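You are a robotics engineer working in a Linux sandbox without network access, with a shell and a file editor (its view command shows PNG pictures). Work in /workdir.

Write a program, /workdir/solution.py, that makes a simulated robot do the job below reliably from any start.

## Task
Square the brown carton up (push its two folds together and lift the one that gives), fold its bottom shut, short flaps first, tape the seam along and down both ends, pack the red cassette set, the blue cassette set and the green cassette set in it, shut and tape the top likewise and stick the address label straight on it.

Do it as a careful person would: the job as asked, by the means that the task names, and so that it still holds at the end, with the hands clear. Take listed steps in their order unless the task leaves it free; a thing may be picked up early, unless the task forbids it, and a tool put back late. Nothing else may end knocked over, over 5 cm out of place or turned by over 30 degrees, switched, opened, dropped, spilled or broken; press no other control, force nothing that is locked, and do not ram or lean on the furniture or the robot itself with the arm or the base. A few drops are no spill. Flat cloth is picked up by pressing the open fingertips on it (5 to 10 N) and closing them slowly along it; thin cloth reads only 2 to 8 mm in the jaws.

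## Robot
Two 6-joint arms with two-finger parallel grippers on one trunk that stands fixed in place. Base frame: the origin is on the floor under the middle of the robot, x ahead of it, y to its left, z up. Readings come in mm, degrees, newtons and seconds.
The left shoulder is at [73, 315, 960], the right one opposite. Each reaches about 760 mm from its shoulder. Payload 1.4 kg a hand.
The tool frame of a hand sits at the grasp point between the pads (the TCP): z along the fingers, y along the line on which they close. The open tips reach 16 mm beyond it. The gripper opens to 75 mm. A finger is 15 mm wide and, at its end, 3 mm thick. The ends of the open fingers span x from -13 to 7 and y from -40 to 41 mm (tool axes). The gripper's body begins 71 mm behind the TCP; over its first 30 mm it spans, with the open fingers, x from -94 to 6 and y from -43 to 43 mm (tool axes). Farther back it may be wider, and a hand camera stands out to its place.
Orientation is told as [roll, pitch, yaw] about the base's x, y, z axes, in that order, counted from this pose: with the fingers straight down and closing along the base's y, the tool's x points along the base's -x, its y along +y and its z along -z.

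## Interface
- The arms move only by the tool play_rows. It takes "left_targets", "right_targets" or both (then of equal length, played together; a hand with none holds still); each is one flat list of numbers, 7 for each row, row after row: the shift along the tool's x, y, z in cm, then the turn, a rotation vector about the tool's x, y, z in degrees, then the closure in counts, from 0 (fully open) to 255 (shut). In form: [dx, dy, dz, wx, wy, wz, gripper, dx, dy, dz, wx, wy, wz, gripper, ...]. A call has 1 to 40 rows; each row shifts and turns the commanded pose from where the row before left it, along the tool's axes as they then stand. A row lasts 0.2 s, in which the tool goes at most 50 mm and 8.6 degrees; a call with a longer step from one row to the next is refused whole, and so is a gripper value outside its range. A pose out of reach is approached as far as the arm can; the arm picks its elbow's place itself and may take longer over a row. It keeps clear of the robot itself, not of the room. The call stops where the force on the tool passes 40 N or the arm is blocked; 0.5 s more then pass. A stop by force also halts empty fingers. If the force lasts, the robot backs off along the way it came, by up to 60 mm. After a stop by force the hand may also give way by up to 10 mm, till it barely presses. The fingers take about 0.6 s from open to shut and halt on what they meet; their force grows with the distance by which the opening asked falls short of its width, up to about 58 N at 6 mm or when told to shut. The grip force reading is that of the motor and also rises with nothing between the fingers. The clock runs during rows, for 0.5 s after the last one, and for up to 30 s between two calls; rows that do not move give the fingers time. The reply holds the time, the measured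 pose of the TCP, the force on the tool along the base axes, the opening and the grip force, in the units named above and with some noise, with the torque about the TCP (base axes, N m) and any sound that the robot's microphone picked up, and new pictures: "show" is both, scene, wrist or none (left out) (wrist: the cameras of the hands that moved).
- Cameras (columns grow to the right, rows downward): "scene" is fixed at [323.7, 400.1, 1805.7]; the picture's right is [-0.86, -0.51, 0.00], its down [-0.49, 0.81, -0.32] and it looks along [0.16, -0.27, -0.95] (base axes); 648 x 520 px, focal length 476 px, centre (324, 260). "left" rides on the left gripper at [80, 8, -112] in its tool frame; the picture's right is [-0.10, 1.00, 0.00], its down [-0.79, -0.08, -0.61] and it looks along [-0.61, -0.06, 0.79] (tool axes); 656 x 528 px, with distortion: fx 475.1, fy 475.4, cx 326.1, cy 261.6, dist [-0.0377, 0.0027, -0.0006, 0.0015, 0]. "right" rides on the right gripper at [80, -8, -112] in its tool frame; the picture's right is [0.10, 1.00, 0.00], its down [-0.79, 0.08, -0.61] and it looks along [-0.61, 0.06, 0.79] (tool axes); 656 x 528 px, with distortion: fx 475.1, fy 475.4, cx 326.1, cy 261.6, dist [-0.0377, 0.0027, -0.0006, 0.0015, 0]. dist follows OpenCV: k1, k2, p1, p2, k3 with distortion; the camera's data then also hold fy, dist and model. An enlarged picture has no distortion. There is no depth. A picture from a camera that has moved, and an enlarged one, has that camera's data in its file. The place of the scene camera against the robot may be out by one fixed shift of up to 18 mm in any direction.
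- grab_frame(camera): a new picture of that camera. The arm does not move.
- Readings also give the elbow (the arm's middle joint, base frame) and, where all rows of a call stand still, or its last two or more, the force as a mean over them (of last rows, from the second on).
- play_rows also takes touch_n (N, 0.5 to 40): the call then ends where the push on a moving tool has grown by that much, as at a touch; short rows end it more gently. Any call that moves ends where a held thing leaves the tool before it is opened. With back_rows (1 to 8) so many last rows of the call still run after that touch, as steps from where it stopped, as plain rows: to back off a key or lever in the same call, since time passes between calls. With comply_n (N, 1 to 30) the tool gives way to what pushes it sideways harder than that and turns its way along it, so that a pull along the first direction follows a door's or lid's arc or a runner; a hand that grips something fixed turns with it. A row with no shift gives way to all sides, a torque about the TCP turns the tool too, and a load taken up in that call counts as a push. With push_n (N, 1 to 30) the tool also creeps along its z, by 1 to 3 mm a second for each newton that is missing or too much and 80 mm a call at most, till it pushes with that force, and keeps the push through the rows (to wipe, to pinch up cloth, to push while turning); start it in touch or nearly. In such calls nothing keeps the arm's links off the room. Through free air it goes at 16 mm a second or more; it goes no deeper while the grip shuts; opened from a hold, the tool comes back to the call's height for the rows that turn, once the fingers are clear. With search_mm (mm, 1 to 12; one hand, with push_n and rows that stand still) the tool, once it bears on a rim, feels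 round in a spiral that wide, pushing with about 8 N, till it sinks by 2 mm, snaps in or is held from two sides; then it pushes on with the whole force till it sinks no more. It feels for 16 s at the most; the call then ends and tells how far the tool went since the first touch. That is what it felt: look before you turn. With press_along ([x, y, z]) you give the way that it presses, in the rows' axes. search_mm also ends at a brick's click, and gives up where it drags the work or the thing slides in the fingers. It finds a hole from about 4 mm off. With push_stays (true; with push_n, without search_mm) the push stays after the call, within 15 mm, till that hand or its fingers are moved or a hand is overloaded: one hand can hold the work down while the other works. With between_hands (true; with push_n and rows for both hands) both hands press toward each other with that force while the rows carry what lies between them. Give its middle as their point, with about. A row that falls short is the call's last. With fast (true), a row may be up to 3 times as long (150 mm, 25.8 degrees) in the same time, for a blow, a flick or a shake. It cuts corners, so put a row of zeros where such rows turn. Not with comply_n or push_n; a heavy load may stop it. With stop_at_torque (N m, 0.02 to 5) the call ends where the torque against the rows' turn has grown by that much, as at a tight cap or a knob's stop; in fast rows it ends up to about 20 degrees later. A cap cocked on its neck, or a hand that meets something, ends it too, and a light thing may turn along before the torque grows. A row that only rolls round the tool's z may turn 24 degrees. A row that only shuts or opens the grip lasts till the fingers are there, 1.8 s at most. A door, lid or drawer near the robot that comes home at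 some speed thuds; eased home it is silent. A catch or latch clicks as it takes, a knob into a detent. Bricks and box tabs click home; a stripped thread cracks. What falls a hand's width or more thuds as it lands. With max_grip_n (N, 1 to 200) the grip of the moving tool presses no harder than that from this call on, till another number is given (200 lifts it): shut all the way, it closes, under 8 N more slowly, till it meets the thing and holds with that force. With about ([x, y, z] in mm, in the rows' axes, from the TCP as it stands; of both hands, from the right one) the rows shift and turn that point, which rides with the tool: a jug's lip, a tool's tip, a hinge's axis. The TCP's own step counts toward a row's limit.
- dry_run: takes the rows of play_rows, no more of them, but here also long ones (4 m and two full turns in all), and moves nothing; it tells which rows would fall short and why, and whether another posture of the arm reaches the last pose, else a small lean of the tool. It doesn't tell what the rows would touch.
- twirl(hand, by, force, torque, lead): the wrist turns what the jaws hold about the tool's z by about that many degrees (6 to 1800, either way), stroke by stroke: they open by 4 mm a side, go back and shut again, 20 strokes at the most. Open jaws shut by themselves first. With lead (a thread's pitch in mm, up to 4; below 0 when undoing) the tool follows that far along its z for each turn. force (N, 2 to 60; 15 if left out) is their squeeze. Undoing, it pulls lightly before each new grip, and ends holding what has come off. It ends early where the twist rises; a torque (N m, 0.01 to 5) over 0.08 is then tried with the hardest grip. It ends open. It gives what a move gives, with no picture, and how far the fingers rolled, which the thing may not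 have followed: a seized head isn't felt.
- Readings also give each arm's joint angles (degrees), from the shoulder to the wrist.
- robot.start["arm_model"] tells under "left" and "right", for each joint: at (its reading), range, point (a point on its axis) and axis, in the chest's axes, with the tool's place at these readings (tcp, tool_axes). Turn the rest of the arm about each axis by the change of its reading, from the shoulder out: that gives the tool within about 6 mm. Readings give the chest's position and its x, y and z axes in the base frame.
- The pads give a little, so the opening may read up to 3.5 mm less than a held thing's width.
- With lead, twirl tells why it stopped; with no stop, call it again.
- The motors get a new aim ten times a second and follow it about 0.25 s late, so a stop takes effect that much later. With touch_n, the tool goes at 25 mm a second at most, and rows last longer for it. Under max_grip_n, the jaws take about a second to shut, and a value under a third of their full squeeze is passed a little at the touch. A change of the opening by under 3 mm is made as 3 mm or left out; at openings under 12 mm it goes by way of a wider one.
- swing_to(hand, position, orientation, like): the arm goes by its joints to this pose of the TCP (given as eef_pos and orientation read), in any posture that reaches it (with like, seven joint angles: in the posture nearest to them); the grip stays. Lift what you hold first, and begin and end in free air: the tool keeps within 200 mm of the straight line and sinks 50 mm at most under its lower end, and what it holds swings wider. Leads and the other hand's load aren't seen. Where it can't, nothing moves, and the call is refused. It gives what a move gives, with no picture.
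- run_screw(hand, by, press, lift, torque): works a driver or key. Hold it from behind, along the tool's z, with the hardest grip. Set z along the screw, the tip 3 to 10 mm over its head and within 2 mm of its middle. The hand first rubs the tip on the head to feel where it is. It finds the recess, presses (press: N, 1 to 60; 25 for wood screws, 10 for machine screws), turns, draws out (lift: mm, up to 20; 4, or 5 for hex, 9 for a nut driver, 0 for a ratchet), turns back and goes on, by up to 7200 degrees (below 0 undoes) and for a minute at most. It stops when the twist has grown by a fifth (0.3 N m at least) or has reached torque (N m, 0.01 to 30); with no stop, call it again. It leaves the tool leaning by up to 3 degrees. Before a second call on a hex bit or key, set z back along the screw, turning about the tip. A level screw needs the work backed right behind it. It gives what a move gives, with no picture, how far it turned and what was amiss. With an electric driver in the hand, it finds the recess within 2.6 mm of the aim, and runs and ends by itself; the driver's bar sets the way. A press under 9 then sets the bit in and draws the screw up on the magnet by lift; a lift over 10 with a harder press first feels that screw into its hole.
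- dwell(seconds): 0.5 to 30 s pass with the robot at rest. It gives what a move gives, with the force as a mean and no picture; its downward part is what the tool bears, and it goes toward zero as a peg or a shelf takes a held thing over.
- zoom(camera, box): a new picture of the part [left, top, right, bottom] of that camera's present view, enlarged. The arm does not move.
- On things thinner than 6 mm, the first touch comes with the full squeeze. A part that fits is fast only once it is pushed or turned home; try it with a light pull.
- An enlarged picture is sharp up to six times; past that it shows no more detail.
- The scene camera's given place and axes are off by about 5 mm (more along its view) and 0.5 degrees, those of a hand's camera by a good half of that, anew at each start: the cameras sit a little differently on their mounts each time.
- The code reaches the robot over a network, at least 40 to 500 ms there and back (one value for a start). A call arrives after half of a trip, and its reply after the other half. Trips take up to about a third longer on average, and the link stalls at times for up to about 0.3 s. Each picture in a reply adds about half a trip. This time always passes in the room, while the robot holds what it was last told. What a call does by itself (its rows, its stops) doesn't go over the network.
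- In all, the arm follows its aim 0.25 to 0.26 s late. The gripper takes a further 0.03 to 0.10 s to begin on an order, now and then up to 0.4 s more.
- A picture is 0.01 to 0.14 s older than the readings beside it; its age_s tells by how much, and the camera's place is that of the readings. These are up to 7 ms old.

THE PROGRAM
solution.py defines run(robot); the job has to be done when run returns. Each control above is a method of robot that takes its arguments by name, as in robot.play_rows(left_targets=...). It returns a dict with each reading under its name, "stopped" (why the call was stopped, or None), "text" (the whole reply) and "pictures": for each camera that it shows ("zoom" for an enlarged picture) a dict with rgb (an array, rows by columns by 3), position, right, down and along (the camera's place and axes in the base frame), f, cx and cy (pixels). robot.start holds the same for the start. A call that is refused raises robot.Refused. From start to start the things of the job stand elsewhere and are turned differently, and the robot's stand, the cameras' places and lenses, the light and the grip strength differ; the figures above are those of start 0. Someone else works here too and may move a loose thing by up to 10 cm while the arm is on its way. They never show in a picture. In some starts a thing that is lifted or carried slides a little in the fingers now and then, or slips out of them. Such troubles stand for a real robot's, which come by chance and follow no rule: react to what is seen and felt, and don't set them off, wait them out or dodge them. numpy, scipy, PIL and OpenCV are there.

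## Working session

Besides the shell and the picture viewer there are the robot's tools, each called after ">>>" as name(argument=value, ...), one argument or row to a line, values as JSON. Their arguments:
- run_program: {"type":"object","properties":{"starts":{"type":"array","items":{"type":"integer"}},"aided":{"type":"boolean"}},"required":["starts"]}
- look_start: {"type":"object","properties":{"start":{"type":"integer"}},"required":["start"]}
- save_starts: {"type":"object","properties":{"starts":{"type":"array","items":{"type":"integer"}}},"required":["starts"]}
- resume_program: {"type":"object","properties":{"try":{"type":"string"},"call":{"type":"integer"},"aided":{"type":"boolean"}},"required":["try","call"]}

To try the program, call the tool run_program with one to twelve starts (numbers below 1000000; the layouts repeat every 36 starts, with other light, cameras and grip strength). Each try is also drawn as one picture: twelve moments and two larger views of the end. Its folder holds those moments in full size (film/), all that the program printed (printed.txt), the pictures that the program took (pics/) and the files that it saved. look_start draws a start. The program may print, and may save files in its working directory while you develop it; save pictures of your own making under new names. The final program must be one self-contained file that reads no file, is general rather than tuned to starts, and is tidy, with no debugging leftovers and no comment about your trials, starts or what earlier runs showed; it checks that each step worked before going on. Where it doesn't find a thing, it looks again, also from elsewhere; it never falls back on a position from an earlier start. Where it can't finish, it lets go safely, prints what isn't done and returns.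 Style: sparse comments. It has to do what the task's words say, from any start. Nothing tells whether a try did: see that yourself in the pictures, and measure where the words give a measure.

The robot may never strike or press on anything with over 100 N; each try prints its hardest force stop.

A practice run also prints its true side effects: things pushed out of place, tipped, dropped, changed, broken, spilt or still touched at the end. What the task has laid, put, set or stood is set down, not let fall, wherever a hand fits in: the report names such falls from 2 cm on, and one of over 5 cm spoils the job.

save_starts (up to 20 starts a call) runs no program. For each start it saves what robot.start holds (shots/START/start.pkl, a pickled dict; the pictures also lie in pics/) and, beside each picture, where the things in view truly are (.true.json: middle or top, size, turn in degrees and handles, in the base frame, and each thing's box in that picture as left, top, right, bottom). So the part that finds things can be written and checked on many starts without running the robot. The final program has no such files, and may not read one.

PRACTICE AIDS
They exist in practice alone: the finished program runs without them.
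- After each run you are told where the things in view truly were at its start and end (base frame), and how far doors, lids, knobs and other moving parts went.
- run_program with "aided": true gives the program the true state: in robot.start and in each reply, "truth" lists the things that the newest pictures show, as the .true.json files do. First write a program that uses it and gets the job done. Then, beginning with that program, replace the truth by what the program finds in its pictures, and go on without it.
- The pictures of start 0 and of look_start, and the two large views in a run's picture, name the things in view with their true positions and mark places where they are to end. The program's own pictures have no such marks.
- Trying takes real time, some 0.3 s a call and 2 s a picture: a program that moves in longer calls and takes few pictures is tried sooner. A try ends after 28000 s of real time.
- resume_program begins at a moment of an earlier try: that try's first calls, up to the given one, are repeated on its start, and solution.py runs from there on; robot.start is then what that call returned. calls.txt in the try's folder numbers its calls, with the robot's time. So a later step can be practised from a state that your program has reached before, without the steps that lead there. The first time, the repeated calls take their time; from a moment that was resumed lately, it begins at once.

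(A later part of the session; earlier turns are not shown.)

View /tmp/m.png

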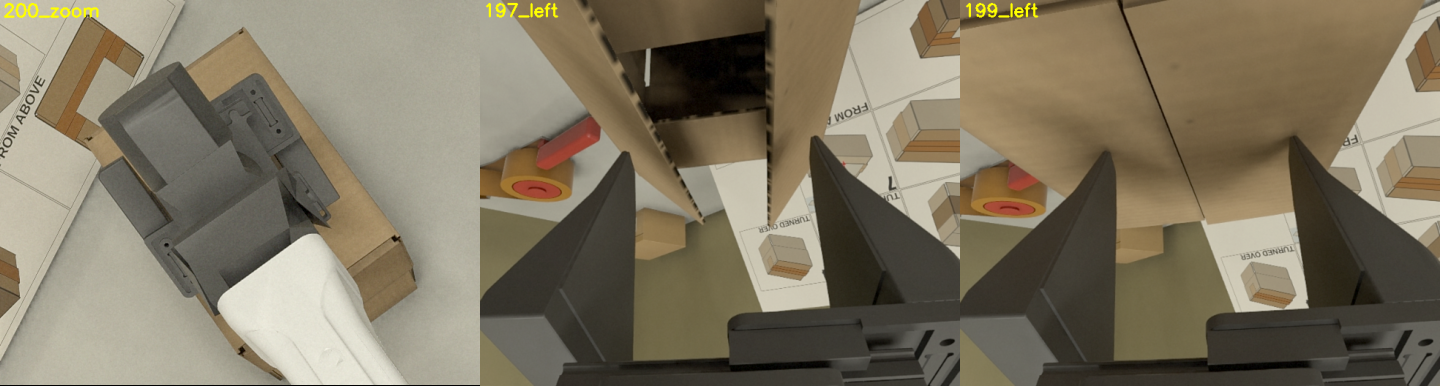

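```bash
cd /workdir; ls; wc -l src/*.py; tail -5 runs/045_start13/calls.txt
```

```text
__pycache__
cal1.py
crop.py
dry.pkl
ex.py
fake.py
g1.py
g2.py
last.sh
lay.py
log.sh
log.txt
mk.sh
mont.py
pics
runs
shots
show.py
solution.py
src
start0
t1.py
t2.py
tab.py
tools.py
   35 src/box.py
   24 src/cam.py
   79 src/dbg.py
  125 src/kin.py
  221 src/motion.py
   94 src/shut.py
   65 src/space.py
  229 src/steps.py
   19 src/tape.py
   11 src/x0.py
   30 src/x1.py
   16 src/x2.py
   23 src/x3.py
   16 src/x4.py
   37 src/x5.py
   15 src/x6.py
   32 src/x7.py
   31 src/x_basic.py
 1102 total
160 303.1 s play_rows
161 304.8 s play_rows
162 306.0 s play_rows
163 307.4 s play_rows
164 310.2 s play_rows
```

```bash
cd /workdir; cat src/kin.py src/space.py src/motion.py
```

```text
import itertools

import cv2
import numpy as np
from scipy import ndimage
from scipy.optimize import least_squares
from scipy.spatial.transform import Rotation as Rot

X, Y, Z = np.eye(3)
SIDES = ('left', 'right')
OTHER = {'left': 'right', 'right': 'left'}
SIGN = {'left': -1.0, 'right': 1.0}
DOWN = np.diag([-1.0, 1.0, -1.0])
AHEAD = np.array([[0, 0, 1.0], [0, 1, 0], [-1, 0, 0]])
LIMITS = np.array([[-148, 173], [-88, 118], [2, 175], [-88, 88], [2, 178], [-118, 118]], float)
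UPPER, FORE, FORE_ANGLE = 264.0, np.hypot(245, 60), np.arctan2(60, 245)
TIP = np.array([0, 0, 16.0])
TABLE = 740.0
STIFFNESS = np.array([360, 400, 400, 14, 13.5, 14])


def vec(*v):
    return np.array(v, float)


def norm(v):
    return np.linalg.norm(v, axis=-1)


def unit(v):
    return np.asarray(v, float) / norm(v)[..., None]


def sin(deg):
    return np.sin(np.radians(deg))


def cos(deg):
    return np.cos(np.radians(deg))


def heading(deg):
    return vec(cos(deg), sin(deg), 0)


def bearing(v):
    return np.degrees(np.arctan2(v[1], v[0]))


def wrap(deg, period=360.0):
    return (deg + period / 2) % period - period / 2


def rot(axis, deg):
    """Rotation matrix, or a stack of them for an array of angles."""
    k = np.cross(np.eye(3), unit(axis))
    deg = np.asarray(deg, float)[..., None, None]
    return np.eye(3) + sin(deg) * k + (1 - cos(deg)) * (k @ k)


def rotvec(R):
    return np.degrees(Rot.from_matrix(R).as_rotvec())


def from_rotvec(w):
    return Rot.from_rotvec(np.radians(w)).as_matrix()


def from_rpy(rpy):
    return Rot.from_euler('xyz', rpy, degrees=True).as_matrix() @ DOWN


def frame(z, y):
    """Tool axes with the fingers along z, closing as nearly as can be along y."""
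    z = unit(z)
    y = unit(y - z * (z @ y))
    return np.column_stack([np.cross(y, z), y, z])


def forward(side, q):
    """TCP, tool axes and the (origin, axes) of upper arm, forearm and wrist, for one or many postures."""
    s, q = SIGN[side], np.moveaxis(np.asarray(q, float), -1, 0)
    R0 = rot(Z, s * q[0])
    shoulder = vec(60, -300 * s, 960) + R0 @ vec(20, 0, 0)
    R1 = R0 @ rot(Y, q[1])
    elbow = shoulder + R1 @ vec(0, 0, UPPER)
    R2 = R1 @ rot(Y, q[2] - 90)
    wrist = elbow + R2 @ vec(245, 0, 60)
    R3 = R2 @ rot(Y, q[3])
    R5 = R3 @ rot(Z, -s * (q[4] - 90)) @ rot(X, s * q[5])
    tcp = wrist + R3 @ vec(74, 0, 0) + R5 @ vec(166.3, 0, -44)
    return tcp, R5 @ AHEAD, ((shoulder, R1), (elbow, R2), (wrist, R3))


def inverse(side, p, R):
    """Joint angles for one or many poses, and the degrees left to the nearest limit."""
    s = SIGN[side]
    x, y, z = np.moveaxis(p - R @ vec(44, 0, 166.3) - vec(60, -300 * s, 960), -1, 0)
    azimuth = np.degrees(np.arctan2(y, x))
    M = rot(Z, -azimuth) @ R @ AHEAD.T
    pitch = wrap(np.degrees(np.arctan2(-M[..., 2, 0], M[..., 0, 0])) - 60) + 60
    yaw = np.degrees(np.arcsin(np.clip(M[..., 1, 0], -1, 1)))
    M = rot(Z, -yaw) @ rot(Y, -pitch) @ M
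    roll = np.degrees(np.arctan2(M[..., 2, 1], M[..., 1, 1]))
    r, h = np.hypot(x, y) - 20 - 74 * cos(pitch), z + 74 * sin(pitch)
    d = np.hypot(r, h)
    bend = np.arccos(np.clip((d * d - UPPER ** 2 - FORE ** 2) / (2 * UPPER * FORE), -1, 1))
    lean = np.degrees(np.arctan2(r, h) - np.arctan2(FORE * np.sin(bend), UPPER + FORE * np.cos(bend)))
    elbow = np.degrees(bend + FORE_ANGLE)
    q = np.stack([s * azimuth, lean, elbow, pitch - lean - elbow + 90, 90 - s * yaw, s * roll], -1)
    room = np.minimum(q - LIMITS[:, 0], LIMITS[:, 1] - q).min(-1)
    return q, np.minimum(room, (UPPER + FORE - d) / 2)


def jacobian(side, q):
    """Shift in mm and turn in degrees of the tool for each degree of each joint."""
    p, R, _ = forward(side, np.vstack([q, q + 0.01 * np.eye(6)]))
    return np.hstack([p[1:] - p[0], rotvec(R[1:] @ R[0].T)]).T / 0.01


def braced(side, p, R, force, at=TIP):
    """The pose to ask for so that the soft joints hold the tool at (p, R) while its point at pushes with force."""
    q = inverse(side, p, R)[0]
    torque = jacobian(side, q).T @ np.concatenate([np.degrees(force), np.cross(R @ at, force)]) / 1000
    return forward(side, q + np.degrees(torque / STIFFNESS))[:2]
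# Balls (x, y, z, radius) that cover the arm's links, the hand and one finger.
LINK_BALLS = (
    np.array([(0, 0, z, 42) for z in (70, 135, 200, 264)], float),
    np.array([(x, 0, 60, r) for x, r in ((40, 40), (90, 34), (140, 32), (190, 34), (245, 44))], float),
    np.array([(40, 0, 0, 34), (74, 0, 38, 34), (74, 0, 62, 32)], float))
HAND_BALLS = np.array([(x, y, -78, 14) for x in (-83, -57, -31, -5) for y in (-31, 0, 31)]
                      + [(-85, 0, -102, 14), (-44, 0, -112, 30), (-44, 0, -140, 30), (-44, 0, -168, 34)]
                      + [(x, 0, -126, 9) for x in (5, 25, 45, 65)] + [(88, 0, -123, 21)], float)
FINGER_BALLS = np.array([(1, 1, 12, 4), (2, 2, -3, 4), (-16, 2, -3, 4), (0, 5, -25, 6), (-16, 5, -25, 6),
                         (-34, 5, -25, 6), (-3, 10, -50, 10), (-27, 10, -50, 10), (-52, 10, -50, 10),
                         (-84, 10, -61, 10)], float)


class Block:
    """A box with its middle, its axes and its full size."""

    def __init__(self, middle, axes, size):
        self.middle, self.size = np.array(middle, float), np.array(size, float)
        self.axes = rot(Z, axes) if np.isscalar(axes) else axes

    def distance(self, points):
        d = np.abs((points - self.middle) @ self.axes) - self.size / 2
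        return norm(np.maximum(d, 0)) + np.minimum(d.max(-1), 0)


def place_balls(balls, p, R):
    centres = p[..., None, :] + balls[:, :3] @ np.swapaxes(R, -1, -2)
    return np.concatenate([centres, np.broadcast_to(balls[:, 3:], centres.shape[:-1] + (1,))], -1)


def arm_balls(side, q, width, load=None, tips=True):
    """Balls round the arm in postures q; without tips the finger ends are left out."""
    p, R, links = forward(side, q)
    finger = FINGER_BALLS[0 if tips else 3:] + vec(0, width / 2, 0, 0)
    hand = [HAND_BALLS, finger, finger * vec(1, -1, 1, 1)] + ([] if load is None else [load])
    parts = [place_balls(b, *link) for b, link in zip(LINK_BALLS, links)]
    return np.concatenate(parts + [place_balls(np.concatenate(hand), p, R)], -2)


def gap(balls, blocks):
    """The least distance between the balls and the blocks."""
    least = np.full(balls.shape[:-2], 1e3)
    for block in blocks:
        least = np.minimum(least, (block.distance(balls[..., :3]) - balls[..., 3]).min(-1))
    return least


def gap_between(a, b):
    """The least distance between two arms; the robot wants more room round the links than round the hands."""
    ra, rb = (c[..., 3] + 9 * (np.arange(c.shape[-2]) < 12) for c in (a, b))
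    return (norm(a[..., :, None, :3] - b[..., None, :, :3]) - ra[..., :, None] - rb[..., None, :]).min((-1, -2))


TABLE_TOP = Block((600, 0, TABLE - 50), 0, (1200, 2400, 100))
ROBOT_BODY = [Block((0, 0, 870), 0, (330, 900, 50)), Block((0, 0, 1200), 0, (70, 70, 700)),
              Block((0, 0, 1620), 0, (260, 420, 220))]


def hand(azimuth, tilt, roll=0.0):
    """Tool axes: fingers lean from straight down toward azimuth, then the hand rolls about them."""
    return rot(Z, azimuth) @ rot(Y, -np.asarray(tilt, float)) @ DOWN @ rot(Z, roll)


def hands(azimuths, tilts, rolls):
    return hand(*np.array(list(itertools.product(azimuths, tilts, rolls)), float).T)
class Trouble(Exception):
    """A step did not work."""


def glide(a, b, speed=30.0, turn=6.0, about=None, steps=None):
    """Poses along the straight way from pose a to pose b; about is the tool point that goes straight."""
    about = np.zeros(3) if about is None else about
    w = rotvec(a[1].T @ b[1])
    pa, pb = a[0] + a[1] @ about, b[0] + b[1] @ about
    far = max(np.linalg.norm(pb - pa), np.linalg.norm(b[0] - a[0]))
    n = steps or int(max(1, np.ceil(far / speed), np.ceil(np.linalg.norm(w) / turn)))
    path = []
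    for t in np.arange(1, n + 1) / n:
        R = a[1] @ from_rotvec(w * t)
        path.append((pa + (pb - pa) * t - R @ about, R))
    return path


class Arms:
    """Keeps the commanded poses of both hands and plays paths on them."""

    def __init__(self, robot):
        self.robot = robot
        self.reply = robot.start
        self.aim = {s: self.pose(s) for s in SIDES}
        self.closure = {s: 0 if self.opening(s) > 70 else 255 for s in SIDES}
        self.load = {s: None for s in SIDES}
        self.random = np.random.default_rng(0)

    def pose(self, side):
        return np.array(self.reply[side + '_eef_pos']), from_rpy(self.reply[side + '_orientation'])

    def joints(self, side):
        return np.delete(self.reply[side + '_joint angles'], 2)

    def opening(self, side):
        return self.reply[side + '_opening']

    def force(self, side):
        return np.array(self.reply.get(side + '_mean force', self.reply[side + '_wrist_force']))

    def rows(self, side, path):
        p0, R0 = self.aim[side]
        rows = []
        for p, R, *closure in path:
            if closure:
                self.closure[side] = closure[0]
            rows += [*(R0.T @ (p - p0) / 10), *rotvec(R0.T @ R), self.closure[side]]
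            p0, R0 = p, R
        return [float(v) for v in rows]

    def refine(self, paths):
        """Splits the steps that are too long for one row."""
        fine, last = {s: [] for s in paths}, dict(self.aim)
        for row in zip(*paths.values()):
            steps = max(len(glide(last[s], pose, 48, 8.3)) for s, pose in zip(paths, row))
            for s, pose in zip(paths, row):
                fine[s] += glide(last[s], pose, steps=steps)[:-1] + [pose]
                last[s] = pose
        return fine

    def play(self, paths, **options):
        """Plays {side: poses} together; returns why it stopped early, or None."""
        count = max(len(p) for p in paths.values())
        paths = {s: list(p) + [p[-1] if p else self.aim[s]] * (count - len(p)) for s, p in paths.items()}
        paths = self.refine(paths)
        for first in range(0, len(next(iter(paths.values()))), 40):
            part = {s: p[first:first + 40] for s, p in paths.items()}
            targets = {s + '_targets': self.rows(s, p) for s, p in part.items()}
            self.reply = self.robot.play_rows(**targets, **options)
            stopped = self.reply['stopped'] or ('out of reach' in self.reply['text'] and 'out of reach')
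            for s, p in part.items():
                self.aim[s] = self.pose(s) if stopped else p[-1][:2]
            if stopped:
                print('STOP', self.reply['time'], self.reply['text'][-300:].replace('\n', ' '))
                return stopped
        return None

    def move(self, side, p, R=None, speed=30.0, turn=6.0, about=None, rest=0, **options):
        goal = (np.array(p, float), self.aim[side][1] if R is None else R)
        return self.play({side: glide(self.aim[side], goal, speed, turn, about) + [goal] * rest}, **options)

    def shift(self, side, d, **options):
        return self.move(side, self.aim[side][0] + d, **options)

    def grip(self, side, width, **options):
        self.closure[side] = int(np.clip(255 * (1 - width / 75), 0, 255))
        self.play({side: [self.aim[side]]}, **options)
        return self.opening(side)

    def posture(self, side):
        return inverse(side, *self.aim[side])[0]

    def width(self, side):
        return max(self.opening(side), 75 * (1 - self.closure[side] / 255))

    def balls(self, side):
        return arm_balls(side, self.posture(side), self.width(side), self.load[side])

    def clearance(self, side, q, blocks, other=True):
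        balls = arm_balls(side, q, self.width(side), self.load[side])
        clear = np.minimum(gap(balls, blocks), gap(balls[..., 4:, :], ROBOT_BODY))
        return np.minimum(clear, gap_between(balls, self.balls(OTHER[side]))) if other else clear

    def route(self, side, goal, blocks, margin=25.0):
        """Postures from here to the goal between which the joints can turn evenly without a knock."""
        start = self.posture(side)
        ends = np.clip(self.clearance(side, np.array([start, goal]), blocks) - 3, -50, margin)
        tcp = forward(side, np.array([start, goal]))[0]

        def free(a, b):
            q = np.linspace(a, b, int(np.abs(a - b).max() / 2.5) + 2)
            p = forward(side, q)[0]
            need = np.minimum(margin, (ends + 0.2 * norm(p[:, None] - tcp)).min(-1))
            return (self.clearance(side, q, blocks) >= need).all()

        if free(start, goal):
            return [start, goal]
        trees = [[start]], [[goal]]
        for pose, tree in zip((self.aim[side], forward(side, goal)), trees):
            for d in (Z * 60, Z * 150, pose[1][:, 2] * -80, pose[1][:, 2] * -80 + Z * 80):
                q, room = inverse(side, pose[0] + d, pose[1])
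                if room > 1 and free(tree[0][0], q):
                    tree.append([tree[0][0], q])
        pairs = sorted(itertools.product(*trees), key=lambda t: len(t[0]) + len(t[1]))
        for a, b in pairs:
            if free(a[-1], b[-1]):
                return a + b[::-1]
        for attempt in range(400):
            q = (start + goal) / 2 + vec(0, -20, -10, 0, 0, 0) + self.random.normal(0, 12 + attempt / 10, 6)
            q = np.clip(q, LIMITS[:, 0] + 8, LIMITS[:, 1] - 8)
            q[2] = max(q[2], 35)
            if self.clearance(side, q, blocks) < margin or norm(inverse(side, *forward(side, q)[:2])[0] - q) > 1:
                continue
            reached = []
            for tree in trees:
                branch = next((b for b in tree[:12] if free(b[-1], q)), None)
                if branch is not None:
                    reached.append(branch)
                    tree.append(branch + [q])
            if len(reached) == 2:
                return reached[0] + [q] + reached[1][::-1]
        raise Trouble(f'no free way for the {side} arm')

    def travel_path(self, side, p, R, blocks, speed=42.0, turn=7.5, margin=25.0):
        goal, room = inverse(side, np.array(p, float), R)
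        if room < 0 or self.clearance(side, goal, blocks) < -3:
            raise Trouble(f'the {side} arm cannot get to its place')
        stops = self.route(side, goal, blocks, margin)
        q = np.concatenate([np.linspace(a, b, 60) for a, b in zip(stops, stops[1:])])
        ps, Rs, _ = forward(side, q)
        cost = np.maximum.reduce([norm(np.diff(ps, axis=0)) / speed, np.abs(np.diff(q, axis=0)).max(-1) / 12,
                                  norm(rotvec(np.swapaxes(Rs[:-1], 1, 2) @ Rs[1:])) / turn])
        cost = np.concatenate([[0], np.cumsum(cost + 1e-6)])
        at = np.linspace(0, cost[-1], int(cost[-1]) + 2)[1:]
        at = np.insert(at, -1, at[-1] - 0.3 * at[0])
        return list(zip(*forward(side, np.column_stack([np.interp(at, cost, j) for j in q.T]))[:2]))

    def travel(self, side, p, R, blocks, speed=42.0, turn=7.5, margin=25.0, **options):
        return self.play({side: self.travel_path(side, p, R, blocks, speed, turn, margin)}, **options)

    def score(self, side, p, R, width, blocks, touched=(), other=True, load=None):
        """How good paths (last but one axis of p) are: joint room and clearance, capped where ample."""
        q, room = inverse(side, p, R)
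        score = np.minimum(room.min(-1), 15) - 30 * (np.abs(np.diff(q, axis=-2)) > 120).any((-1, -2))
        for part in np.array_split(np.flatnonzero(score > 0), 1 + room.size // 400):
            balls = arm_balls(side, q[part], width, load)
            clear = np.minimum(gap(balls, blocks), gap(balls[..., 4:, :], ROBOT_BODY))
            clear = np.minimum(clear, gap(arm_balls(side, q[part], width, tips=False), touched) + 6)
            if other:
                clear = np.minimum(clear, gap_between(balls, self.balls(OTHER[side])) - 4)
            score[part] = np.minimum(score[part], clear.min(-1) * 0.75)
        return score

    def lag(self, side, at=TIP):
        (p, R), (aim, axes) = self.pose(side), self.aim[side]
        return aim + axes @ at - p - R @ at

    def feel(self, side, way, far, step=5.0, at=TIP):
        """Creeps along way until the tool's point at stays behind; returns where that point is, or None."""
        free = self.lag(side, at) @ way
        for _ in range(int(np.ceil(far / step))):
            self.shift(side, way * step, speed=step / 2)
            if self.reply['stopped'] or self.lag(side, at) @ way - free > 2.5:
                p, R = self.pose(side)
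                return p + R @ at
        return None

    def park(self, side, blocks):
        self.travel(side, *forward(side, vec(-40, -5, 88, 75, 90, 0))[:2], blocks)

    def point(self, side, at=TIP):
        p, R = self.pose(side)
        return p + R @ at

    def settle(self, side, goal, at=TIP, within=0.8, mask=1.0):
        """Corrects the command until the tool's point at reads as goal."""
        for _ in range(4):
            miss = (goal - self.point(side, at)) * mask
            if norm(miss) < within:
                break
            self.shift(side, miss * min(1.0, 8 / norm(miss)), speed=4)

    def travel_both(self, goals, blocks):
        """Brings both hands to their goals, one after the other, in an order that leaves room."""
        for first in (*SIDES, None):
            if first is None:
                first = 'left'
                self.park('right', blocks)
            home = self.aim[first]
            try:
                path = self.travel_path(first, *goals[first], blocks)
                self.aim[first] = goals[first]
                self.travel_path(OTHER[first], *goals[OTHER[first]], blocks)
            except Trouble:
                continue
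            finally:
                self.aim[first] = home
            self.play({first: path})
            return self.travel(OTHER[first], *goals[OTHER[first]], blocks)
        raise Trouble('the arms cannot both get to their places')
```

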